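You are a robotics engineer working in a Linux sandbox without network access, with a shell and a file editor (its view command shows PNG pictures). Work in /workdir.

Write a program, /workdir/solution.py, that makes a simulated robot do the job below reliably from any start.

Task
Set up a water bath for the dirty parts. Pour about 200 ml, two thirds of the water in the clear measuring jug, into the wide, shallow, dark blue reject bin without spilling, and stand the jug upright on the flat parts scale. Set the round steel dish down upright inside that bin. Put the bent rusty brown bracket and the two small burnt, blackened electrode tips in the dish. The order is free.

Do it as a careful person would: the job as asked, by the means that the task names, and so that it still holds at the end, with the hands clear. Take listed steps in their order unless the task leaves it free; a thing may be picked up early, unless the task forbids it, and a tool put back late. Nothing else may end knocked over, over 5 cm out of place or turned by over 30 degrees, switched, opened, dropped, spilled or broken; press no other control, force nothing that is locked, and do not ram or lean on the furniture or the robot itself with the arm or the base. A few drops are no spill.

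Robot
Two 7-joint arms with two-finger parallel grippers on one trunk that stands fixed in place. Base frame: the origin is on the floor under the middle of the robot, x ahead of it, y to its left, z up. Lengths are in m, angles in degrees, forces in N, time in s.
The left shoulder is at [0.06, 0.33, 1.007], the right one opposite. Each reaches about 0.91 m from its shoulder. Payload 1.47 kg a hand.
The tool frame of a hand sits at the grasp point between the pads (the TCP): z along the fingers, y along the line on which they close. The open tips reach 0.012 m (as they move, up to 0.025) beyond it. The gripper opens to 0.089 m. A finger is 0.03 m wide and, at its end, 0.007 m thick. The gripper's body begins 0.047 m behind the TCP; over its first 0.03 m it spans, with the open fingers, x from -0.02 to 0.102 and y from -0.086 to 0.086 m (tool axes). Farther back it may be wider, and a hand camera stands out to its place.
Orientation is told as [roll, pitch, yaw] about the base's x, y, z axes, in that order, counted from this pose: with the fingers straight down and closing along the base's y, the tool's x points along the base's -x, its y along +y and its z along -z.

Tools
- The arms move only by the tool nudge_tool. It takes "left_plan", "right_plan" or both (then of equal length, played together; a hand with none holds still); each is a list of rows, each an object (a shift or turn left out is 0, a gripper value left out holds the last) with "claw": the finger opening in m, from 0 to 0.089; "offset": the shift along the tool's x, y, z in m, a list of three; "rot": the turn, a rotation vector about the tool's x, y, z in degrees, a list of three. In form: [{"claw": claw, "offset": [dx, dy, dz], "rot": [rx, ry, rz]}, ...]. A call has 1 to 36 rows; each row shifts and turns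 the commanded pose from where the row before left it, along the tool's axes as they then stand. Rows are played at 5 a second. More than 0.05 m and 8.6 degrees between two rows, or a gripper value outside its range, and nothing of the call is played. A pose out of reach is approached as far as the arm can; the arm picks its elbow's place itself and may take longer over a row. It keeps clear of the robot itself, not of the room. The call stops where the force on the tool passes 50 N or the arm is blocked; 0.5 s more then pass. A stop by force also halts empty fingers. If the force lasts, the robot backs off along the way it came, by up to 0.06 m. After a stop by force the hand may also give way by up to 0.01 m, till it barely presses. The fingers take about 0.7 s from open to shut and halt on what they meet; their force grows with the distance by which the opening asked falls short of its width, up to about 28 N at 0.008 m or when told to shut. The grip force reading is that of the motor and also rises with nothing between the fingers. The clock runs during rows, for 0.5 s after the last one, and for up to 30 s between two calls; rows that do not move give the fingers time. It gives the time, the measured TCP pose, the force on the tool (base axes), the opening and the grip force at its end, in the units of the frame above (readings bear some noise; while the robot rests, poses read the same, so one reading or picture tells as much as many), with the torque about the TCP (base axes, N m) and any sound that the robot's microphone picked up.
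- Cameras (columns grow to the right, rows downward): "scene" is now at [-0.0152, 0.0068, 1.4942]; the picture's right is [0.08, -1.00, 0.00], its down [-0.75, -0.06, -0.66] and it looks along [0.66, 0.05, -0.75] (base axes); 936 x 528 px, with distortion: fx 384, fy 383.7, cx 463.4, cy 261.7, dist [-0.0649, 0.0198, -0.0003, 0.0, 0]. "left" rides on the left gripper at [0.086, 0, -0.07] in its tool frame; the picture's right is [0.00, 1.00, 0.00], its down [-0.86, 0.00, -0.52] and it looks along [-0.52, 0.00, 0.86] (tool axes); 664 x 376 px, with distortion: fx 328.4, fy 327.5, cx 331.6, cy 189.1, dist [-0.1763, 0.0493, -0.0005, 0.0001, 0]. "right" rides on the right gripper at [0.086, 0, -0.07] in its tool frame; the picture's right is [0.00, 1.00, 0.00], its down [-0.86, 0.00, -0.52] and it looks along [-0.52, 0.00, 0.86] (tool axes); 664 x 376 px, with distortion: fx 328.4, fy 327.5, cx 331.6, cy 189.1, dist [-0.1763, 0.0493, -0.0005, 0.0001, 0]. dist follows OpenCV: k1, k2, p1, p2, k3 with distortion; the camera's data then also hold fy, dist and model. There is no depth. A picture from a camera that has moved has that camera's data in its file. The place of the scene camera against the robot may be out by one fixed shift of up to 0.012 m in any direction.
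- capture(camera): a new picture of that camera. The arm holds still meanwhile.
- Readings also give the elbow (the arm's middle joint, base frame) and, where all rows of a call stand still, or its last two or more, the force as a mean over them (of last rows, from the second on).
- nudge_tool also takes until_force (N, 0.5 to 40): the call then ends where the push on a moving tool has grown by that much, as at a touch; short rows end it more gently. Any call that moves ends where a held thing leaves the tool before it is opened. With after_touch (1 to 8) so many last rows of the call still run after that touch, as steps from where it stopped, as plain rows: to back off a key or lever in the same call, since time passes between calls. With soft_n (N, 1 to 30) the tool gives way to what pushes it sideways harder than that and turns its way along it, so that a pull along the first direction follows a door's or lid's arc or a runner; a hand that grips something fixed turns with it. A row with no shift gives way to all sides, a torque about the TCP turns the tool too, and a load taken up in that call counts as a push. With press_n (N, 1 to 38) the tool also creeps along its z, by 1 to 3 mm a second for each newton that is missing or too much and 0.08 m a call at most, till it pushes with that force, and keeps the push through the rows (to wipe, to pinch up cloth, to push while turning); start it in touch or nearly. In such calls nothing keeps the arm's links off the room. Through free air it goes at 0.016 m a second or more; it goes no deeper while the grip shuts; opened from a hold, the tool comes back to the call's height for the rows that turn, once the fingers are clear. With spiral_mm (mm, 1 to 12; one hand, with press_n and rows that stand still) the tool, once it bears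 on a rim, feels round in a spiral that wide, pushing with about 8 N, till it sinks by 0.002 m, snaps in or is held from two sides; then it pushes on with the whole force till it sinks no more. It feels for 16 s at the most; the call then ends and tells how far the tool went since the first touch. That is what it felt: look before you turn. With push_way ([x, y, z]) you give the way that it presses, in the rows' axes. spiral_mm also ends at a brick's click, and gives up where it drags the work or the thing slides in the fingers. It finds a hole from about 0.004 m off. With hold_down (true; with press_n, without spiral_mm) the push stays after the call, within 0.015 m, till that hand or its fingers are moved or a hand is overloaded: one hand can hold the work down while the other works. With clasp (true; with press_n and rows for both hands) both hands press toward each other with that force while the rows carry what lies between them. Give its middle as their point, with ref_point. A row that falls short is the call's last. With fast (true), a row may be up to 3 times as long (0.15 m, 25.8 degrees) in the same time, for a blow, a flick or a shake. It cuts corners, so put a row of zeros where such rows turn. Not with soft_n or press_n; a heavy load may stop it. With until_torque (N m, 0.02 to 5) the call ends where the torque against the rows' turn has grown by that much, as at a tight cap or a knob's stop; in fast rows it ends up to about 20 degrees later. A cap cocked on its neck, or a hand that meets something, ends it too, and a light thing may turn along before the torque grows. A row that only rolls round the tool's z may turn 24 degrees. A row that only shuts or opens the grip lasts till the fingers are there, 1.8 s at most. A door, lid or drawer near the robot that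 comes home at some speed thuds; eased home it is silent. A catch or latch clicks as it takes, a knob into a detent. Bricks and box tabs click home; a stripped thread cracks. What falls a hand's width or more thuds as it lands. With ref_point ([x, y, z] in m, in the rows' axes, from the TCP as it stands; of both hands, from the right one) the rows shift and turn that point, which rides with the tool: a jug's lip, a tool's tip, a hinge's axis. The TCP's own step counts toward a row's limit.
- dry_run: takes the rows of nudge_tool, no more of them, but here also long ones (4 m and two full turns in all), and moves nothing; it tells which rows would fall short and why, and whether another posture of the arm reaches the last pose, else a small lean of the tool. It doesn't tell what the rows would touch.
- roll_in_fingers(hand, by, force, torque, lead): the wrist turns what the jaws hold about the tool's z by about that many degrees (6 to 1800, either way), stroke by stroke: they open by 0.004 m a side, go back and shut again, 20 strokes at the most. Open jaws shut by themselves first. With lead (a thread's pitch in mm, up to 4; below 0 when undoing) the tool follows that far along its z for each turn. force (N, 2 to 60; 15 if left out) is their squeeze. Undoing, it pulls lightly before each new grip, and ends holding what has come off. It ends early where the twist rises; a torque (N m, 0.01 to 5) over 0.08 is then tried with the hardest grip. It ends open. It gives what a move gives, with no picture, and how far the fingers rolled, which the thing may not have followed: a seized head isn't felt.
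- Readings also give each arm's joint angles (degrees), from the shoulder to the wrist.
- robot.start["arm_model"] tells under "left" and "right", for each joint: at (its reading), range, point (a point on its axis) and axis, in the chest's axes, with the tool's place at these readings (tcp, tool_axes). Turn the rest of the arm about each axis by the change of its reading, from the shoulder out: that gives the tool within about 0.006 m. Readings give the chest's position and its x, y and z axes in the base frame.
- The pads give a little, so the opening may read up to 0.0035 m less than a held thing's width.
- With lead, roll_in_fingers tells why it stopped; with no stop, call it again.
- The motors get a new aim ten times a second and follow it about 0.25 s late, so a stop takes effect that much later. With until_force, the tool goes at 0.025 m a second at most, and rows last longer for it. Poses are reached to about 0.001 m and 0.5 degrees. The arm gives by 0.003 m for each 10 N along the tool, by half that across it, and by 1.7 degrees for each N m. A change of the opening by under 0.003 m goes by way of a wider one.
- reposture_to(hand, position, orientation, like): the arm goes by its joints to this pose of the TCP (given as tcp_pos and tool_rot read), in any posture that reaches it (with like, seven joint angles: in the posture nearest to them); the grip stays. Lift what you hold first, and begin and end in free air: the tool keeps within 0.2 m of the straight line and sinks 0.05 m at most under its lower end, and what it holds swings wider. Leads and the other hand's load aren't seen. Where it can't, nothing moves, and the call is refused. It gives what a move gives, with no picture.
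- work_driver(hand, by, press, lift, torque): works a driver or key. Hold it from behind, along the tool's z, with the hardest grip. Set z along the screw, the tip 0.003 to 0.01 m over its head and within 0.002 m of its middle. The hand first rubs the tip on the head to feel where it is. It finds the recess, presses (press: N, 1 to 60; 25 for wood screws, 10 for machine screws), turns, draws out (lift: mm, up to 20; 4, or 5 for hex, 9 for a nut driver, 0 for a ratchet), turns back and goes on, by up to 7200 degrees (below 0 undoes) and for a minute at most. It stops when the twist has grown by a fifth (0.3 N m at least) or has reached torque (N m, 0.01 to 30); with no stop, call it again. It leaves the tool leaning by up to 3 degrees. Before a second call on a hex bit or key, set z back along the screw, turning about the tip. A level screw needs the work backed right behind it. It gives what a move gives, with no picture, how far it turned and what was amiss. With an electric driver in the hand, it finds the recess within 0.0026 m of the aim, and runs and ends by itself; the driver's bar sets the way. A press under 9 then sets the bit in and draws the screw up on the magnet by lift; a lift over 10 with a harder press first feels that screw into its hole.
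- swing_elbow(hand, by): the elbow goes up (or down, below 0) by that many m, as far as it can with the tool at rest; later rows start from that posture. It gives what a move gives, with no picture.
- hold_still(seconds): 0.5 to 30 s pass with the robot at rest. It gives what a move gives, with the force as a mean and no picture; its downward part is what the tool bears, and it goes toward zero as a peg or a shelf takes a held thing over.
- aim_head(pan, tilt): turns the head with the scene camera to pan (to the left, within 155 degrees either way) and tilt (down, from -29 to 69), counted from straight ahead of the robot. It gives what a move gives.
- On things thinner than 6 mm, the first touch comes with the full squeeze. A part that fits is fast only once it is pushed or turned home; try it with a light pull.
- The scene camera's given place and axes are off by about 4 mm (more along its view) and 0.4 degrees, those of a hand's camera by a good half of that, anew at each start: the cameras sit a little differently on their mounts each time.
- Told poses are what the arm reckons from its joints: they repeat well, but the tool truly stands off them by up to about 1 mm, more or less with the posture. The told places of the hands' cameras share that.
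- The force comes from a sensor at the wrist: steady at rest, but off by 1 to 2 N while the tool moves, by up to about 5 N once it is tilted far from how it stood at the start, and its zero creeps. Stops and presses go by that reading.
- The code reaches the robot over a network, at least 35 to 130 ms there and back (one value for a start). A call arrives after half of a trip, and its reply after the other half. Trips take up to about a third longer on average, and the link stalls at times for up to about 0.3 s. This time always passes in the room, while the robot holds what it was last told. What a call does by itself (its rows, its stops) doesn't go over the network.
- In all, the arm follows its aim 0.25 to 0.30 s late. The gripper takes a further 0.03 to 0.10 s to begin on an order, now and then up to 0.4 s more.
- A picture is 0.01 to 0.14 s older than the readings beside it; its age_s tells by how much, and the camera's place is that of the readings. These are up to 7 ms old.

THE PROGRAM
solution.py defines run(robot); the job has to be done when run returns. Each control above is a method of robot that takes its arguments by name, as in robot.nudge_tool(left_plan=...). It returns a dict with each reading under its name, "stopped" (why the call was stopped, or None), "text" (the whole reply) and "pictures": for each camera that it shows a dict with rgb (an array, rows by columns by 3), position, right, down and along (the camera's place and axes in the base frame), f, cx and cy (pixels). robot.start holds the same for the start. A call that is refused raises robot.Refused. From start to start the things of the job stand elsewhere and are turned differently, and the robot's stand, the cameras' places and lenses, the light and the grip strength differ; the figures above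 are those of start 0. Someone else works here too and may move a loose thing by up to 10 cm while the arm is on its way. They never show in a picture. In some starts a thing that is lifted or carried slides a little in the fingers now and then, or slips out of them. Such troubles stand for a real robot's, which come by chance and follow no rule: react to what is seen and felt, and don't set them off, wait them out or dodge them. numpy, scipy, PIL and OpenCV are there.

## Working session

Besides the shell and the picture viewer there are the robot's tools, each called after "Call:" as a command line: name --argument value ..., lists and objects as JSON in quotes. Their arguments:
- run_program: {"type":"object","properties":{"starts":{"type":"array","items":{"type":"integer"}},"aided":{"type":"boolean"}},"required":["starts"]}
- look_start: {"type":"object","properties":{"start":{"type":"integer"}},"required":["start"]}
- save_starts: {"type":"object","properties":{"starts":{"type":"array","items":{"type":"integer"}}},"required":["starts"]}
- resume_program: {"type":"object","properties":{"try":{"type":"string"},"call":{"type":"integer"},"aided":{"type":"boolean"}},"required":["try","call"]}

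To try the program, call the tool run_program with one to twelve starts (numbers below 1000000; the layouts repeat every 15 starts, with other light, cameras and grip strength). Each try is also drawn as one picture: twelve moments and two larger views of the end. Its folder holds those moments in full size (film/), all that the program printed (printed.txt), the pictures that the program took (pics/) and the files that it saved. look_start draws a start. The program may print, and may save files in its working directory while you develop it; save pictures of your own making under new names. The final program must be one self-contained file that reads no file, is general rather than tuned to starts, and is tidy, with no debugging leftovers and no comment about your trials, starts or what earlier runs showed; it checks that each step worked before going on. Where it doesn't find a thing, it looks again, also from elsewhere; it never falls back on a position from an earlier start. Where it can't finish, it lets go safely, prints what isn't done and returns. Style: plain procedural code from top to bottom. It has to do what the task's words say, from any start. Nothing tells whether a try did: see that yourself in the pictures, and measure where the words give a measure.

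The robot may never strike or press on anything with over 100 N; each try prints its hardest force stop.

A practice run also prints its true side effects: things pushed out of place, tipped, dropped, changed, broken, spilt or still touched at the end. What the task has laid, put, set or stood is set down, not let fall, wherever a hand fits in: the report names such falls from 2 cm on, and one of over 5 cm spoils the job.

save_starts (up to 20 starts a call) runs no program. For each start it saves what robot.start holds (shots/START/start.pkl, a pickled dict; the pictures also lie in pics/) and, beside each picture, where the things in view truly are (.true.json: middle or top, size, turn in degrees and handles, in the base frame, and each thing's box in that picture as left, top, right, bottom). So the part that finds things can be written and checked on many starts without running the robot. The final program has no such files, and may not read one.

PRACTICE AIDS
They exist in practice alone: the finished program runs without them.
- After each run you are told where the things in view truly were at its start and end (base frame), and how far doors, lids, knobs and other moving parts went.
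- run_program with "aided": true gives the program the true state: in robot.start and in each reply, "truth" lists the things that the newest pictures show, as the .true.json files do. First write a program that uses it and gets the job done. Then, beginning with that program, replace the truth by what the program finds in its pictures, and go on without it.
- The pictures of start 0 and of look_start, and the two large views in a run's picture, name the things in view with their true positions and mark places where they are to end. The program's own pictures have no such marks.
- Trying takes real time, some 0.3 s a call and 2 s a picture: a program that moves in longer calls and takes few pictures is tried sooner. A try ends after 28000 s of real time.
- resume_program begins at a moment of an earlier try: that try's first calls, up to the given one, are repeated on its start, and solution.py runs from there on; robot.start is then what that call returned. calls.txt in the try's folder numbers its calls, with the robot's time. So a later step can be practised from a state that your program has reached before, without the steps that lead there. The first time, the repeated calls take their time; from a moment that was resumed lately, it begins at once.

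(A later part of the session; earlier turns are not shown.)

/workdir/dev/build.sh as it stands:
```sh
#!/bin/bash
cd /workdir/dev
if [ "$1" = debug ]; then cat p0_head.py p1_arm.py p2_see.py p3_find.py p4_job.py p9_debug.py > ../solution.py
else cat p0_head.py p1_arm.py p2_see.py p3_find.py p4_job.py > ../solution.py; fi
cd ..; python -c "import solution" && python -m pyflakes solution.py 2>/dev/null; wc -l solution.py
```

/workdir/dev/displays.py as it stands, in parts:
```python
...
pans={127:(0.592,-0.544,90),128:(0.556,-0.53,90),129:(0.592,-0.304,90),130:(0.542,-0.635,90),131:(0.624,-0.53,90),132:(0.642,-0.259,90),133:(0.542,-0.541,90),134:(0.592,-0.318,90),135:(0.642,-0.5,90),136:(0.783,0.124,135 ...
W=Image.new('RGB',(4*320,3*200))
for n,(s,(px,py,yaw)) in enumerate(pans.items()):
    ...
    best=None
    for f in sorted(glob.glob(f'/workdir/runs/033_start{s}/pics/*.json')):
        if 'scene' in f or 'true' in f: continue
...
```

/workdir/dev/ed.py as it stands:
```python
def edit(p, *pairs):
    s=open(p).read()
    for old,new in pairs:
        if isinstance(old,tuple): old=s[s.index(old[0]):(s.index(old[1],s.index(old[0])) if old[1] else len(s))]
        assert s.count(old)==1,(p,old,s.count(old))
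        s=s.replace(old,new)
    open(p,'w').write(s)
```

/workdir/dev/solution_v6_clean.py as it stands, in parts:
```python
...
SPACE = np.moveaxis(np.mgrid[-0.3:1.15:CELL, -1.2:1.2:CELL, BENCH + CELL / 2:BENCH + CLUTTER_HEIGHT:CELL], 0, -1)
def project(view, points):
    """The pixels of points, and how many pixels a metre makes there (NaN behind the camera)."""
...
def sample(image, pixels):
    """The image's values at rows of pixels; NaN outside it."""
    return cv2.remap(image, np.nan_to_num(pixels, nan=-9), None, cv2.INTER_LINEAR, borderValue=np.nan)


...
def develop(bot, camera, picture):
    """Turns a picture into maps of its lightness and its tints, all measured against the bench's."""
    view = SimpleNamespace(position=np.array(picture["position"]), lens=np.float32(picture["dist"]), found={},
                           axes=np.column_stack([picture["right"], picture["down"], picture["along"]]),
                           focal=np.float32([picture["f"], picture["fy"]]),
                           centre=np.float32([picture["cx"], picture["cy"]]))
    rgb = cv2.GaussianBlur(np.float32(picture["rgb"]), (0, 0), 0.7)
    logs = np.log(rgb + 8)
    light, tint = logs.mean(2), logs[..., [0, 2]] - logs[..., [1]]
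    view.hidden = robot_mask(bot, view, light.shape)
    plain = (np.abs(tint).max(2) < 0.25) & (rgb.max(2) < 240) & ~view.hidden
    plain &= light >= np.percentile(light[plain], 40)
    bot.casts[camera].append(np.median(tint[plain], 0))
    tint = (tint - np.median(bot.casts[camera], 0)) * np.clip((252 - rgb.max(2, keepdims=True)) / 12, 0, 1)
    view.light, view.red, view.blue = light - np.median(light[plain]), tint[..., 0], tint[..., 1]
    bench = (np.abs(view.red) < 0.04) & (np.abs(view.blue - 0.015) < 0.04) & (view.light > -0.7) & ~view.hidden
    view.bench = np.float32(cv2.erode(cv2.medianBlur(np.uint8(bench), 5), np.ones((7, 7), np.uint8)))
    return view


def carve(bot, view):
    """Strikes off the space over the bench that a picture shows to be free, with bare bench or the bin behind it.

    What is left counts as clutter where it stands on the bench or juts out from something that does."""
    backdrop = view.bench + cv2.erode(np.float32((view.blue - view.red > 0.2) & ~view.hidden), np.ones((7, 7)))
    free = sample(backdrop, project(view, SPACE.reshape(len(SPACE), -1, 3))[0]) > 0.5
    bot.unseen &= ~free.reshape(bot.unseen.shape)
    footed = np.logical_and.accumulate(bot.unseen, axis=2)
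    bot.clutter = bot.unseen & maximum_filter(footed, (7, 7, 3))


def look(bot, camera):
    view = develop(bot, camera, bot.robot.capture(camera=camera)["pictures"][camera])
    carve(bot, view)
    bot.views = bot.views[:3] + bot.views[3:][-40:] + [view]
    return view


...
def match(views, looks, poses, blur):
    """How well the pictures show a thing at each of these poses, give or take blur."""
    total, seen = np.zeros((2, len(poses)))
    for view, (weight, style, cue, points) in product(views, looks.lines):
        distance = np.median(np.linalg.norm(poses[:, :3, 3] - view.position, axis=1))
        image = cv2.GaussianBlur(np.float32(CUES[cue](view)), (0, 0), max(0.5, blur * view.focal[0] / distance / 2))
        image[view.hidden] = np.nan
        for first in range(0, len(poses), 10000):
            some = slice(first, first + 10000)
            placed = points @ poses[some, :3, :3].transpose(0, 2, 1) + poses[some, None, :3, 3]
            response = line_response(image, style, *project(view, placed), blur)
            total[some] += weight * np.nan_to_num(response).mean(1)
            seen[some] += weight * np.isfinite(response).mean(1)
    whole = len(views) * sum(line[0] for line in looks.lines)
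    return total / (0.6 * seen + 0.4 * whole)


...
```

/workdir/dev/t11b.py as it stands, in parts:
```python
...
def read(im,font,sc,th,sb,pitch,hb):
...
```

Call:
run_program --starts '[139,140,141,142,143,144,145,146,147,148,149,150]' --aided false

```text
start 139: the program ran to its end; ended at 373 s after 205 calls; force stops 0; side effects: none; picture: runs/036_start139/film.png
truly, at the start (base frame, m): measuring jug middle [0.662, -0.104, 0.972], turned 15.0 degrees; blue reject bin middle [0.692, 0.218, 0.95], turned 89.0 degrees; parts scale pan top [0.692, -0.328, 0.918], turned 90.0 degrees; steel parts dish middle [0.613, 0.465, 0.921], turned 3.0 degrees; reject bin top [0.692, 0.218, 0.904], turned 89.0 degrees; bent rusty bracket middle [0.796, 0.459, 0.911], turned -153.0 degrees; burnt electrode tip middle [0.642, 0.581, 0.909], turned -107.0 degrees; burnt electrode tip middle [0.611, 0.762, 0.909], turned 160.0 degrees
truly, at the end (base frame, m): measuring jug middle [0.701, -0.346, 0.99], turned -71.0 degrees; blue reject bin middle [0.692, 0.218, 0.95], turned 89.0 degrees; parts scale pan top [0.692, -0.328, 0.918], turned 90.0 degrees; steel parts dish middle [0.715, 0.213, 0.925], turned 10.0 degrees; reject bin top [0.692, 0.218, 0.904], turned 89.0 degrees; bent rusty bracket middle [0.724, 0.201, 0.929], turned -146.0 degrees; burnt electrode tip middle [0.688, 0.231, 0.927], turned -24.0 degrees; burnt electrode tip middle [0.718, 0.249, 0.927], turned -179.0 degrees
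truly, parts that move: parts scale tare button slides from 0 (shut) to 2 (open) mm: -0 at the start, -0 to -0 on the way, -0 at the end
The water bath is set up.

start 140: the program ran to its end; ended at 458 s after 241 calls; force stops 0; side effects: none; picture: runs/036_start140/film.png
truly, at the start (base frame, m): measuring jug middle [0.503, -0.261, 0.972], turned -179.0 degrees; blue reject bin middle [0.59, 0.012, 0.95], turned -96.0 degrees; parts scale pan top [0.554, -0.43, 0.918], turned 90.0 degrees; steel parts dish middle [0.614, 0.355, 0.921], turned -76.0 degrees; reject bin top [0.59, 0.012, 0.904], turned -96.0 degrees; bent rusty bracket middle [0.818, 0.421, 0.911], turned 64.0 degrees; burnt electrode tip middle [0.444, 0.364, 0.909], turned 70.0 degrees; burnt electrode tip middle [0.462, 0.671, 0.909], turned -9.0 degrees
truly, at the end (base frame, m): measuring jug middle [0.547, -0.443, 0.99], turned -102.0 degrees; blue reject bin middle [0.59, 0.012, 0.95], turned -96.0 degrees; parts scale pan top [0.554, -0.43, 0.918], turned 90.0 degrees; steel parts dish middle [0.62, 0.001, 0.925], turned 127.0 degrees; reject bin top [0.59, 0.012, 0.904], turned -96.0 degrees; bent rusty bracket middle [0.637, -0.005, 0.929], turned -102.0 degrees; burnt electrode tip middle [0.597, 0.016, 0.927], turned -120.0 degrees; burnt electrode tip middle [0.593, -0.019, 0.927], turned -173.0 degrees
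truly, parts that move: parts scale tare button slides from 0 (shut) to 2 (open) mm: -0 at the start, -0 to -0 on the way, -0 at the end
Trouble: the fingers got no hold of the first tip.
The water bath is set up.

start 141: the program ran to its end; ended at 453 s after 244 calls; force stops 0; side effects: none; picture: runs/036_start141/film.png
truly, at the start (base frame, m): measuring jug middle [0.652, -0.186, 0.972], turned 39.0 degrees; blue reject bin middle [0.671, 0.101, 0.95], turned -4.0 degrees; parts scale pan top [0.692, -0.402, 0.918], turned 90.0 degrees; steel parts dish middle [0.673, 0.409, 0.921], turned -22.0 degrees; reject bin top [0.671, 0.101, 0.904], turned -4.0 degrees; bent rusty bracket middle [0.875, 0.327, 0.911], turned -176.0 degrees; burnt electrode tip middle [0.563, 0.717, 0.909], turned -161.0 degrees; burnt electrode tip middle [0.691, 0.579, 0.909], turned 6.0 degrees; parts scale middle [0.71, -0.402, 0.909], turned 90.0 degrees
truly, at the end (base frame, m): measuring jug middle [0.703, -0.395, 0.99], turned 32.0 degrees; blue reject bin middle [0.671, 0.101, 0.95], turned -4.0 degrees; parts scale pan top [0.692, -0.402, 0.918], turned 90.0 degrees; steel parts dish middle [0.672, 0.08, 0.925], turned -20.0 degrees; reject bin top [0.671, 0.101, 0.904], turned -4.0 degrees; bent rusty bracket middle [0.672, 0.094, 0.929], turned -175.0 degrees; burnt electrode tip middle [0.688, 0.048, 0.927], turned -37.0 degrees; burnt electrode tip middle [0.652, 0.044, 0.927], turned 67.0 degrees
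truly, parts that move: parts scale tare button slides from 0 (shut) to 2 (open) mm: -0 at the start, -0 to -0 on the way, -0 at the end
Trouble: the jug has slid in the fingers.
The water bath is set up.

start 142: the program did not end by itself; ended at 366 s after 211 calls; force stops 0; side effects: none; picture: runs/036_start142/film.png
truly, at the start (base frame, m): measuring jug middle [0.517, -0.33, 0.972], turned -164.0 degrees; blue reject bin middle [0.512, 0.05, 0.95], turned 180.0 degrees; parts scale pan top [0.592, -0.544, 0.918], turned 90.0 degrees; steel parts dish middle [0.739, 0.242, 0.921], turned -123.0 degrees; reject bin top [0.512, 0.05, 0.904], turned 180.0 degrees; bent rusty bracket middle [0.819, 0.434, 0.911], turned 68.0 degrees; burnt electrode tip middle [0.462, 0.566, 0.909], turned 140.0 degrees; burnt electrode tip middle [0.689, 0.56, 0.909], turned 55.0 degrees
truly, at the end (base frame, m): measuring jug middle [0.589, -0.559, 0.99], turned -93.0 degrees; blue reject bin middle [0.512, 0.05, 0.95], turned 179.0 degrees; parts scale pan top [0.592, -0.544, 0.918], turned 90.0 degrees; steel parts dish middle [0.739, 0.242, 0.921], turned -123.0 degrees; reject bin top [0.512, 0.05, 0.904], turned 179.0 degrees; bent rusty bracket middle [0.73, 0.247, 0.925], turned 68.0 degrees; burnt electrode tip middle [0.763, 0.205, 0.923], turned 50.0 degrees; burnt electrode tip middle [0.773, 0.239, 0.923], turned 10.0 degrees
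truly, parts that move: parts scale tare button slides from 0 (shut) to 2 (open) mm: -0 at the start, -0 to -0 on the way, -0 at the end
Trouble: the fingers got no hold of the bracket.
Trouble: the fingers got no hold of the first tip.

start 143: the program ran to its end; ended at 369 s after 199 calls; force stops 0; side effects: none; picture: runs/036_start143/film.png
truly, at the start (base frame, m): measuring jug middle [0.597, -0.309, 0.972], turned 31.0 degrees; blue reject bin middle [0.539, -0.022, 0.95], turned 180.0 degrees; parts scale pan top [0.556, -0.53, 0.918], turned 90.0 degrees; steel parts dish middle [0.414, 0.253, 0.921], turned -109.0 degrees; reject bin top [0.539, -0.022, 0.904], turned 180.0 degrees; bent rusty bracket middle [0.685, 0.325, 0.911], turned 10.0 degrees; burnt electrode tip middle [0.495, 0.455, 0.909], turned 146.0 degrees; burnt electrode tip middle [0.73, 0.498, 0.909], turned 95.0 degrees
truly, at the end (base frame, m): measuring jug middle [0.559, -0.544, 0.99], turned -79.0 degrees; blue reject bin middle [0.539, -0.022, 0.95], turned 180.0 degrees; parts scale pan top [0.556, -0.53, 0.918], turned 90.0 degrees; steel parts dish middle [0.544, -0.079, 0.925], turned -73.0 degrees; reject bin top [0.539, -0.022, 0.904], turned 180.0 degrees; bent rusty bracket middle [0.554, -0.091, 0.929], turned 46.0 degrees; burnt electrode tip middle [0.537, -0.046, 0.927], turned -104.0 degrees; burnt electrode tip middle [0.51, -0.069, 0.927], turned -169.0 degrees
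truly, parts that move: parts scale tare button slides from 0 (shut) to 2 (open) mm: -0 at the start, -0 to -0 on the way, -0 at the end
The water bath is set up.

start 144: the program ran to its end; ended at 465 s after 247 calls; force stops 0; side effects: none; picture: runs/036_start144/film.png
truly, at the start (base frame, m): measuring jug middle [0.534, -0.11, 0.972], turned 152.0 degrees; blue reject bin middle [0.616, 0.174, 0.95], turned -110.0 degrees; parts scale pan top [0.592, -0.304, 0.918], turned 90.0 degrees; steel parts dish middle [0.588, 0.489, 0.921], turned 8.0 degrees; reject bin top [0.616, 0.174, 0.904], turned -110.0 degrees; bent rusty bracket middle [0.9, 0.336, 0.911], turned -32.0 degrees; burnt electrode tip middle [0.464, 0.527, 0.909], turned -145.0 degrees; burnt electrode tip middle [0.485, 0.731, 0.909], turned 93.0 degrees
truly, at the end (base frame, m): measuring jug middle [0.574, -0.3, 0.99], turned 151.0 degrees; blue reject bin middle [0.616, 0.174, 0.95], turned -110.0 degrees; parts scale pan top [0.592, -0.304, 0.918], turned 90.0 degrees; steel parts dish middle [0.668, 0.158, 0.925], turned 93.0 degrees; reject bin top [0.616, 0.174, 0.904], turned -110.0 degrees; bent rusty bracket middle [0.677, 0.15, 0.929], turned 57.0 degrees; burnt electrode tip middle [0.654, 0.188, 0.927], turned -28.0 degrees; burnt electrode tip middle [0.634, 0.155, 0.927], turned -103.0 degrees
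truly, parts that move: parts scale tare button slides from 0 (shut) to 2 (open) mm: -0 at the start, -0 to -0 on the way, -0 at the end
The water bath is set up.

start 145: the program ran to its end; ended at 425 s after 205 calls; force stops 0; side effects: none; picture: runs/036_start145/film.png
truly, at the start (base frame, m): measuring jug middle [0.591, -0.395, 0.972], turned 151.0 degrees; blue reject bin middle [0.513, -0.141, 0.95], turned 105.0 degrees; parts scale pan top [0.542, -0.635, 0.918], turned 90.0 degrees; steel parts dish middle [0.526, 0.12, 0.921], turned -90.0 degrees; reject bin top [0.513, -0.141, 0.904], turned 105.0 degrees; bent rusty bracket middle [0.783, 0.158, 0.911], turned -27.0 degrees; burnt electrode tip middle [0.532, 0.457, 0.909], turned -69.0 degrees; burnt electrode tip middle [0.61, 0.322, 0.909], turned 44.0 degrees
truly, at the end (base frame, m): measuring jug middle [0.556, -0.642, 0.99], turned -37.0 degrees; blue reject bin middle [0.513, -0.141, 0.95], turned 105.0 degrees; parts scale pan top [0.542, -0.635, 0.918], turned 90.0 degrees; steel parts dish middle [0.538, -0.144, 0.925], turned -148.0 degrees; reject bin top [0.513, -0.141, 0.904], turned 105.0 degrees; bent rusty bracket middle [0.55, -0.136, 0.929], turned -57.0 degrees; burnt electrode tip middle [0.508, -0.142, 0.927], turned 124.0 degrees; burnt electrode tip middle [0.52, -0.176, 0.927], turned 89.0 degrees
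truly, parts that move: parts scale tare button slides from 0 (shut) to 2 (open) mm: -0 at the start, -0 to -0 on the way, -0 at the end
The water bath is set up.

start 146: the program ran to its end; ended at 392 s after 207 calls; force stops 0; side effects: none; picture: runs/036_start146/film.png
truly, at the start (base frame, m): measuring jug middle [0.694, -0.334, 0.972], turned -79.0 degrees; blue reject bin middle [0.708, 0.007, 0.95], turned -91.0 degrees; parts scale pan top [0.624, -0.53, 0.918], turned 90.0 degrees; steel parts dish middle [0.641, 0.207, 0.921], turned -89.0 degrees; reject bin top [0.708, 0.007, 0.904], turned -91.0 degrees; bent rusty bracket middle [0.757, 0.326, 0.911], turned 91.0 degrees; burnt electrode tip middle [0.579, 0.564, 0.909], turned -159.0 degrees; burnt electrode tip middle [0.812, 0.322, 0.909], turned -169.0 degrees
truly, at the end (base frame, m): measuring jug middle [0.626, -0.545, 0.99], turned -75.0 degrees; blue reject bin middle [0.708, 0.007, 0.95], turned -91.0 degrees; parts scale pan top [0.624, -0.53, 0.918], turned 90.0 degrees; steel parts dish middle [0.735, 0.002, 0.925], turned -86.0 degrees; reject bin top [0.708, 0.007, 0.904], turned -91.0 degrees; bent rusty bracket middle [0.726, -0.001, 0.929], turned 92.0 degrees; burnt electrode tip middle [0.765, 0.013, 0.927], turned -176.0 degrees; burnt electrode tip middle [0.768, -0.022, 0.927], turned -167.0 degrees
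truly, parts that move: parts scale tare button slides from 0 (shut) to 2 (open) mm: -0 at the start, -0 to -0 on the way, -0 at the end
The water bath is set up.

start 147: the program ran to its end; ended at 444 s after 242 calls; force stops 0; side effects: none; picture: runs/036_start147/film.png
truly, at the start (base frame, m): measuring jug middle [0.565, -0.055, 0.972], turned 2.0 degrees; blue reject bin middle [0.579, 0.231, 0.95], turned -176.0 degrees; parts scale pan top [0.642, -0.259, 0.918], turned 90.0 degrees; steel parts dish middle [0.63, 0.521, 0.921], turned 90.0 degrees; reject bin top [0.579, 0.231, 0.904], turned -176.0 degrees; bent rusty bracket middle [0.835, 0.328, 0.911], turned -95.0 degrees; burnt electrode tip middle [0.57, 0.697, 0.909], turned 150.0 degrees; burnt electrode tip middle [0.513, 0.542, 0.909], turned -65.0 degrees
truly, at the end (base frame, m): measuring jug middle [0.652, -0.273, 0.99], turned -55.0 degrees; blue reject bin middle [0.579, 0.231, 0.95], turned -176.0 degrees; parts scale pan top [0.642, -0.259, 0.918], turned 90.0 degrees; steel parts dish middle [0.589, 0.206, 0.925], turned 78.0 degrees; reject bin top [0.579, 0.231, 0.904], turned -176.0 degrees; bent rusty bracket middle [0.605, 0.196, 0.929], turned -119.0 degrees; burnt electrode tip middle [0.575, 0.235, 0.927], turned 65.0 degrees; burnt electrode tip middle [0.551, 0.204, 0.927], turned -92.0 degrees
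truly, parts that move: parts scale tare button slides from 0 (shut) to 2 (open) mm: -0 at the start, -0 to -0 on the way, -0 at the end
Trouble: the fingers got no hold of the bracket.
The water bath is set up.

start 148: the program ran to its end; ended at 398 s after 226 calls; force stops 0; side effects: none; picture: runs/036_start148/film.png
truly, at the start (base frame, m): measuring jug middle [0.574, -0.364, 0.972], turned 170.0 degrees; blue reject bin middle [0.539, -0.072, 0.95], turned 0.0 degrees; parts scale pan top [0.542, -0.541, 0.918], turned 90.0 degrees; steel parts dish middle [0.618, 0.412, 0.921], turned 29.0 degrees; reject bin top [0.539, -0.072, 0.904], turned 0.0 degrees; bent rusty bracket middle [0.824, 0.083, 0.911], turned 88.0 degrees; burnt electrode tip middle [0.466, 0.564, 0.909], turned 32.0 degrees; burnt electrode tip middle [0.56, 0.58, 0.909], turned -22.0 degrees
truly, at the end (base frame, m): measuring jug middle [0.536, -0.556, 0.99], turned -88.0 degrees; blue reject bin middle [0.539, -0.072, 0.95], turned 0.0 degrees; parts scale pan top [0.542, -0.541, 0.918], turned 90.0 degrees; steel parts dish middle [0.536, -0.125, 0.925], turned -46.0 degrees; reject bin top [0.539, -0.072, 0.904], turned 0.0 degrees; bent rusty bracket middle [0.531, -0.114, 0.929], turned 11.0 degrees; burnt electrode tip middle [0.524, -0.157, 0.927], turned -103.0 degrees; burnt electrode tip middle [0.565, -0.16, 0.927], turned -96.0 degrees
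truly, parts that move: parts scale tare button slides from 0 (shut) to 2 (open) mm: -0 at the start, -0 to -0 on the way, -0 at the end
Trouble: the fingers got no hold of the first tip.
The water bath is set up.

start 149: the program ran to its end; ended at 390 s after 203 calls; force stops 0; side effects: none; picture: runs/036_start149/film.png
truly, at the start (base frame, m): measuring jug middle [0.575, -0.119, 0.972], turned -180.0 degrees; blue reject bin middle [0.568, 0.16, 0.95], turned -158.0 degrees; parts scale pan top [0.592, -0.318, 0.918], turned 90.0 degrees; steel parts dish middle [0.502, 0.467, 0.921], turned -73.0 degrees; reject bin top [0.568, 0.16, 0.904], turned -158.0 degrees; bent rusty bracket middle [0.754, 0.462, 0.911], turned 50.0 degrees; burnt electrode tip middle [0.704, 0.56, 0.909], turned -23.0 degrees; burnt electrode tip middle [0.636, 0.685, 0.909], turned -19.0 degrees
truly, at the end (base frame, m): measuring jug middle [0.598, -0.334, 0.99], turned -74.0 degrees; blue reject bin middle [0.568, 0.16, 0.95], turned -158.0 degrees; parts scale pan top [0.592, -0.318, 0.918], turned 90.0 degrees; steel parts dish middle [0.569, 0.187, 0.925], turned -149.0 degrees; reject bin top [0.568, 0.16, 0.904], turned -158.0 degrees; bent rusty bracket middle [0.574, 0.198, 0.929], turned -26.0 degrees; burnt electrode tip middle [0.57, 0.146, 0.927], turned -96.0 degrees; burnt electrode tip middle [0.538, 0.172, 0.927], turned -173.0 degrees
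truly, parts that move: parts scale tare button slides from 0 (shut) to 2 (open) mm: -0 at the start, -0 to -0 on the way, -0 at the end
The water bath is set up.

start 150: the program ran to its end; ended at 446 s after 239 calls; force stops 0; side effects: none; picture: runs/036_start150/film.png
truly, at the start (base frame, m): measuring jug middle [0.67, -0.281, 0.972], turned 46.0 degrees; blue reject bin middle [0.659, -0.05, 0.95], turned -89.0 degrees; parts scale pan top [0.642, -0.5, 0.918], turned 90.0 degrees; steel parts dish middle [0.749, 0.303, 0.921], turned -133.0 degrees; reject bin top [0.659, -0.05, 0.904], turned -89.0 degrees; bent rusty bracket middle [0.569, 0.41, 0.911], turned 8.0 degrees; burnt electrode tip middle [0.747, 0.446, 0.909], turned 48.0 degrees; burnt electrode tip middle [0.724, 0.506, 0.909], turned -165.0 degrees
truly, at the end (base frame, m): measuring jug middle [0.646, -0.518, 0.99], turned -81.0 degrees; blue reject bin middle [0.659, -0.05, 0.95], turned -89.0 degrees; parts scale pan top [0.642, -0.5, 0.918], turned 90.0 degrees; steel parts dish middle [0.712, -0.054, 0.925], turned -139.0 degrees; reject bin top [0.659, -0.05, 0.904], turned -89.0 degrees; bent rusty bracket middle [0.721, -0.042, 0.929], turned -11.0 degrees; burnt electrode tip middle [0.712, -0.091, 0.927], turned 44.0 degrees; burnt electrode tip middle [0.685, -0.078, 0.927], turned -126.0 degrees
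truly, parts that move: parts scale tare button slides from 0 (shut) to 2 (open) mm: -0 at the start, -0 to -0 on the way, -0 at the end
Trouble: the fingers got no hold of the bracket.
The water bath is set up.
```

```bash
cd /workdir/runs/036_start142; ls -la . film; cat printed.txt; tail -25 calls.txt; ls -la --time-style=full-iso pics | tail -12; ls -ld --time-style=full-iso ../036_*; free -m; nproc
```

```text
.:
total 1584
drwxr-xr-x   4 agent agent    4096 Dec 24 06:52 .
drwxr-xr-x 160 agent agent    4096 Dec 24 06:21 ..
-rw-r--r--   1 agent agent    4637 Jan  1  1970 calls.txt
drwxr-xr-x   2 agent agent    4096 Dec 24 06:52 film
-rw-r--r--   1 agent agent 1512037 Jan  1  1970 film.png
drwxr-xr-x   2 agent agent    4096 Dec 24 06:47 pics
-rw-r--r--   1 agent agent     100 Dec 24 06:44 printed.txt
-rw-r--r--   1 agent agent   75388 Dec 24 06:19 solution.py

film:
total 3248
drwxr-xr-x 2 agent agent   4096 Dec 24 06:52 .
drwxr-xr-x 4 agent agent   4096 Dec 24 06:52 ..
-rw-r--r-- 1 agent agent 270127 Jan  1  1970 00_0s.png
-rw-r--r-- 1 agent agent 298491 Jan  1  1970 01_15s.png
-rw-r--r-- 1 agent agent 287638 Jan  1  1970 02_38s.png
-rw-r--r-- 1 agent agent 287529 Jan  1  1970 03_69s.png
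-rw-r--r-- 1 agent agent 279315 Jan  1  1970 04_80s.png
-rw-r--r-- 1 agent agent 271416 Jan  1  1970 05_109s.png
-rw-r--r-- 1 agent agent 260249 Jan  1  1970 06_129s.png
-rw-r--r-- 1 agent agent 261659 Jan  1  1970 07_167s.png
-rw-r--r-- 1 agent agent 273645 Jan  1  1970 08_201s.png
-rw-r--r-- 1 agent agent 273505 Jan  1  1970 09_253s.png
-rw-r--r-- 1 agent agent 260187 Jan  1  1970 10_301s.png
-rw-r--r-- 1 agent agent 271541 Jan  1  1970 11_366s.png
Trouble: the fingers got no hold of the bracket.
Trouble: the fingers got no hold of the first tip.
187 326.8 s nudge_tool
188 331.2 s nudge_tool
189 331.3 s capture
190 332.2 s nudge_tool
191 335.0 s nudge_tool
192 336.0 s nudge_tool
193 338.0 s nudge_tool
194 340.8 s nudge_tool
195 343.0 s reposture_to
196 344.2 s nudge_tool
197 345.5 s nudge_tool
198 345.5 s capture
199 347.2 s nudge_tool
200 348.7 s reposture_to
201 349.5 s nudge_tool
202 349.6 s capture
203 352.0 s reposture_to
204 353.9 s nudge_tool
205 354.9 s nudge_tool
206 355.0 s capture
207 357.3 s nudge_tool
208 359.6 s reposture_to
209 361.0 s nudge_tool
210 365.5 s nudge_tool
211 365.5 s capture
-rw-r--r-- 1 agent agent    282 1970-01-01 00:00:00.000000000 +0000 216_left.json
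-rw-r--r-- 1 agent agent 242410 1970-01-01 00:00:00.000000000 +0000 216_left.png
-rw-r--r-- 1 agent agent    279 1970-01-01 00:00:00.000000000 +0000 220_left.json
-rw-r--r-- 1 agent agent 242442 1970-01-01 00:00:00.000000000 +0000 220_left.png
-rw-r--r-- 1 agent agent    278 1970-01-01 00:00:00.000000000 +0000 230_left.json
-rw-r--r-- 1 agent agent 259260 1970-01-01 00:00:00.000000000 +0000 230_left.png
-rw-r--r-- 1 agent agent    279 1970-01-01 00:00:00.000000000 +0000 234_left.json
-rw-r--r-- 1 agent agent 267058 1970-01-01 00:00:00.000000000 +0000 234_left.png
-rw-r--r-- 1 agent agent    281 1970-01-01 00:00:00.000000000 +0000 239_left.json
-rw-r--r-- 1 agent agent 259506 1970-01-01 00:00:00.000000000 +0000 239_left.png
-rw-r--r-- 1 agent agent    279 1970-01-01 00:00:00.000000000 +0000 244_left.json
-rw-r--r-- 1 agent agent 256473 1970-01-01 00:00:00.000000000 +0000 244_left.png
drwxr-xr-x 4 agent agent 4096 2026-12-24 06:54:02.015898947 +0000 ../036_start139
drwxr-xr-x 4 agent agent 4096 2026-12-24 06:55:27.907903053 +0000 ../036_start140
drwxr-xr-x 4 agent agent 4096 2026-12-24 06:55:35.987903439 +0000 ../036_start141
drwxr-xr-x 4 agent agent 4096 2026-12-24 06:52:54.475895718 +0000 ../036_start142
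drwxr-xr-x 4 agent agent 4096 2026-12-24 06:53:54.499898588 +0000 ../036_start143
drwxr-xr-x 4 agent agent 4096 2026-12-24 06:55:12.287902306 +0000 ../036_start144
drwxr-xr-x 4 agent agent 4096 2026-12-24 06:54:51.759901325 +0000 ../036_start145
drwxr-xr-x 4 agent agent 4096 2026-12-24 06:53:57.315898722 +0000 ../036_start146
drwxr-xr-x 4 agent agent 4096 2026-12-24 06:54:25.663900077 +0000 ../036_start147
drwxr-xr-x 4 agent agent 4096 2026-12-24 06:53:19.547896917 +0000 ../036_start148
drwxr-xr-x 4 agent agent 4096 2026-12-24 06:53:29.699897402 +0000 ../036_start149
drwxr-xr-x 4 agent agent 4096 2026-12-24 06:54:02.359898963 +0000 ../036_start150
               total        used        free      shared  buff/cache   available
Mem:            3984         362        3590          13         261        3622
Swap:              0           0           0
2
```

View /workdir/runs/036_start142/film.png

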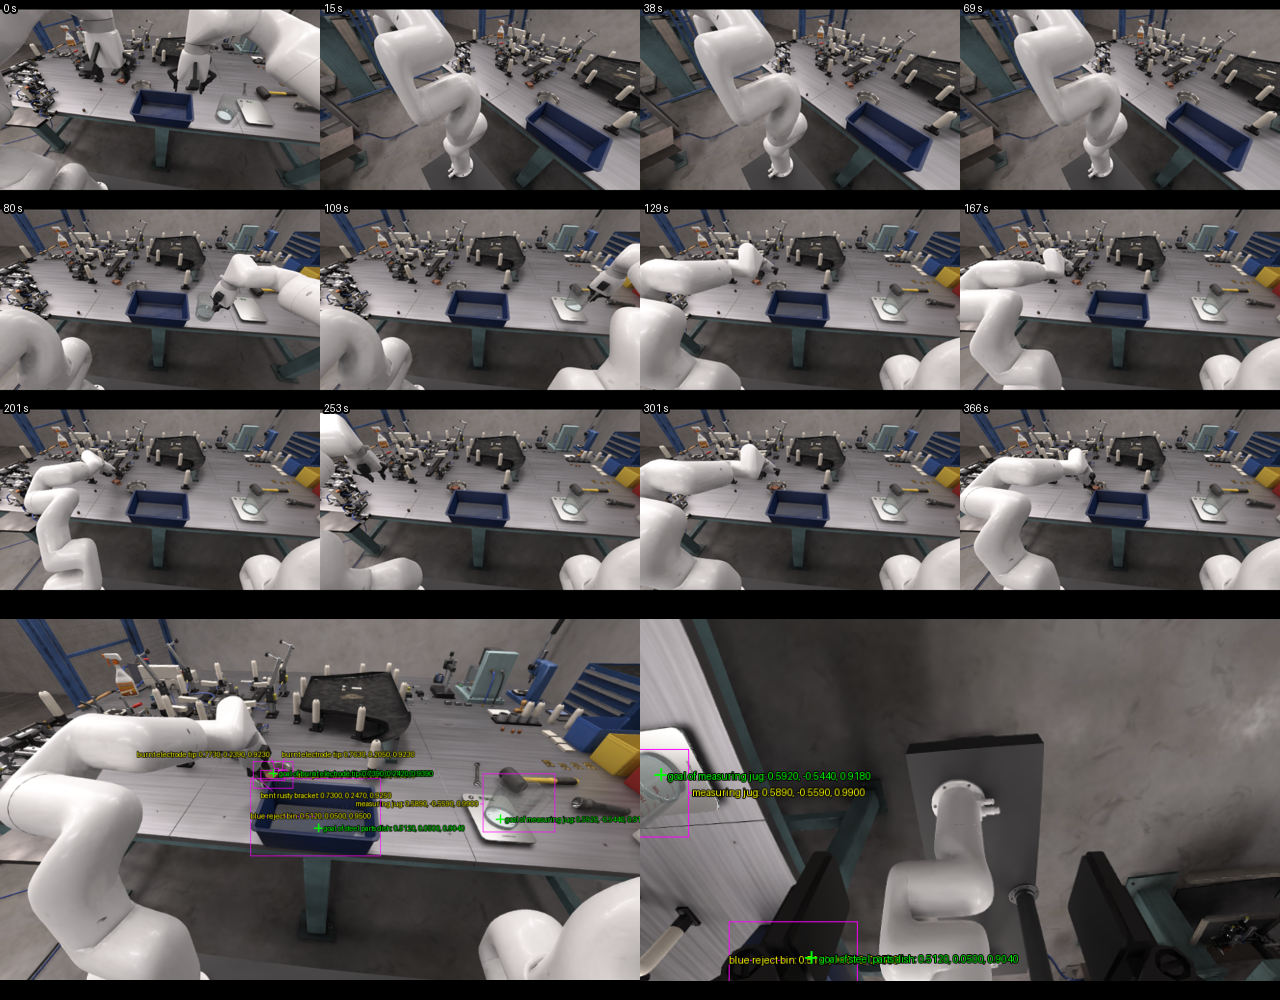

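```bash
cd /workdir/dev && python - <<'E'
from ed import edit
edit('p2_see.py',
 ("    view.bench = np.float32(cv2.erode(cv2.medianBlur(np.uint8(bench), 5), np.ones((7, 7), np.uint8)))\n",
  "    view.bench = cv2.erode(cv2.medianBlur(np.uint8(bench), 5), np.ones((7, 7), np.uint8)) > 0\n"),
 ("""    free = sample(backdrop, project(view, SPACE.reshape(len(SPACE), -1, 3))[0]) > 0.5
    bot.unseen &= ~free.reshape(bot.unseen.shape)
""","""    for unseen, cells in zip(bot.unseen, SPACE):
        unseen[sample(backdrop, project(view, cells)[0]) > 0.5] = False
"""),
 ("""def look(bot, camera):
    view = develop(bot, camera, bot.robot.capture(camera=camera)["pictures"][camera])
    carve(bot, view)
    bot.views = bot.views[:3] + bot.views[3:][-40:] + [view]
""","""def look(bot, camera):
    \"\"\"Takes a picture. The first ones, which show the whole bench, and the latest ones are kept.\"\"\"
    view = develop(bot, camera, bot.robot.capture(camera=camera)["pictures"][camera])
    carve(bot, view)
    bot.views = bot.views[:3] + bot.views[3:][-14:] + [view]
"""),
 ("""        for first in range(0, len(poses), 10000):
            some = slice(first, first + 10000)
""","""        for first in range(0, len(poses), 2000):
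            some = slice(first, first + 2000)
"""))
E
sed -i 's/\[-40:\]/[-14:]/' p9_debug.py; grep -n "\.bench" p[0-4]_{head,arm,see,find,job}.py 2>/dev/null; ./build.sh && python mem.py ../solution.py; diff solution_v6_clean.py ../solution.py
```

```text
p2_see.py:60:    view.bench = cv2.erode(cv2.medianBlur(np.uint8(bench), 5), np.ones((7, 7), np.uint8)) > 0
p2_see.py:68:    backdrop = view.bench + cv2.erode(np.float32((view.blue - view.red > 0.2) & ~view.hidden), np.ones((7, 7)))
p2_see.py:106:    "bare": lambda view: 3 * view.bench - 1,
1535 solution.py
imported rss 104 (anon 59) peak 104 MB
3 views rss 156 (anon 106) peak 156 MB 0.4 s
   bin 8 [ 0.6682  0.102  20.25  ] rss 156 (anon 107) peak 156 MB
   scale 2 [ 0.653 -0.423 -0.75 ] rss 176 (anon 126) peak 176 MB
   jug 2 [ 0.5948 -0.2475  0.    ] rss 176 (anon 126) peak 176 MB
   dish 6 [0.628 0.347 0.   ] rss 176 (anon 126) peak 176 MB
   bracket 30 [ 0.8175  0.3838 40.    ] rss 176 (anon 126) peak 176 MB
   first tip 6 [0.636 0.661 0.   ] rss 182 (anon 132) peak 182 MB
   second tip 6 [0.636 0.661 0.   ] rss 182 (anon 132) peak 182 MB
survey 9.4 s
10 views rss 182 (anon 132) peak 182 MB
20 views rss 206 (anon 156) peak 206 MB
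30 views rss 208 (anon 158) peak 208 MB
40 views rss 208 (anon 158) peak 208 MB
end rss 220 (anon 170) peak 220 MB 3.2 s 381177 422245 a521e9b9
46c46
< BRIM_TILT, POUR_TILT = 52, 73.5
---
> BRIM_TILT, POUR_TILT = 52, 72.5
522c522
<     view.bench = np.float32(cv2.erode(cv2.medianBlur(np.uint8(bench), 5), np.ones((7, 7), np.uint8)))
---
>     view.bench = cv2.erode(cv2.medianBlur(np.uint8(bench), 5), np.ones((7, 7), np.uint8)) > 0
531,532c531,532
<     free = sample(backdrop, project(view, SPACE.reshape(len(SPACE), -1, 3))[0]) > 0.5
<     bot.unseen &= ~free.reshape(bot.unseen.shape)
---
>     for unseen, cells in zip(bot.unseen, SPACE):
>         unseen[sample(backdrop, project(view, cells)[0]) > 0.5] = False
537a538
>     """Takes a picture. The first ones, which show the whole bench, and the latest ones are kept."""
540c541
<     bot.views = bot.views[:3] + bot.views[3:][-40:] + [view]
---
>     bot.views = bot.views[:3] + bot.views[3:][-14:] + [view]
666,667c667,668
<         for first in range(0, len(poses), 10000):
<             some = slice(first, first + 10000)
---
>         for first in range(0, len(poses), 2000):
>             some = slice(first, first + 2000)
```

```bash
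cd /workdir && python - <<'E'
s=open('dev/displays.py').read()
import re
s=s.replace("W=Image.new(","""pans={k%15:v for k,v in pans.items()}; pans.update({4:(0.692,-0.328,90),5:(0.554,-0.43,90),6:(0.692,-0.402,90)})
run=sys.argv[1]; starts=sorted(int(d.split('start')[-1]) for d in glob.glob(f'/workdir/runs/{run}_start*')); pans={s:pans[s%15] for s in starts}
W=Image.new(""").replace("033_start{s}","{run}_start{s}")
open('dev/displays.py','w').write(s)
E
python dev/displays.py 036; md5sum solution.py; awk 'length>120' solution.py | wc -l
```

```text
178be6a571ba9ac435e97078a2142473  solution.py
0
```

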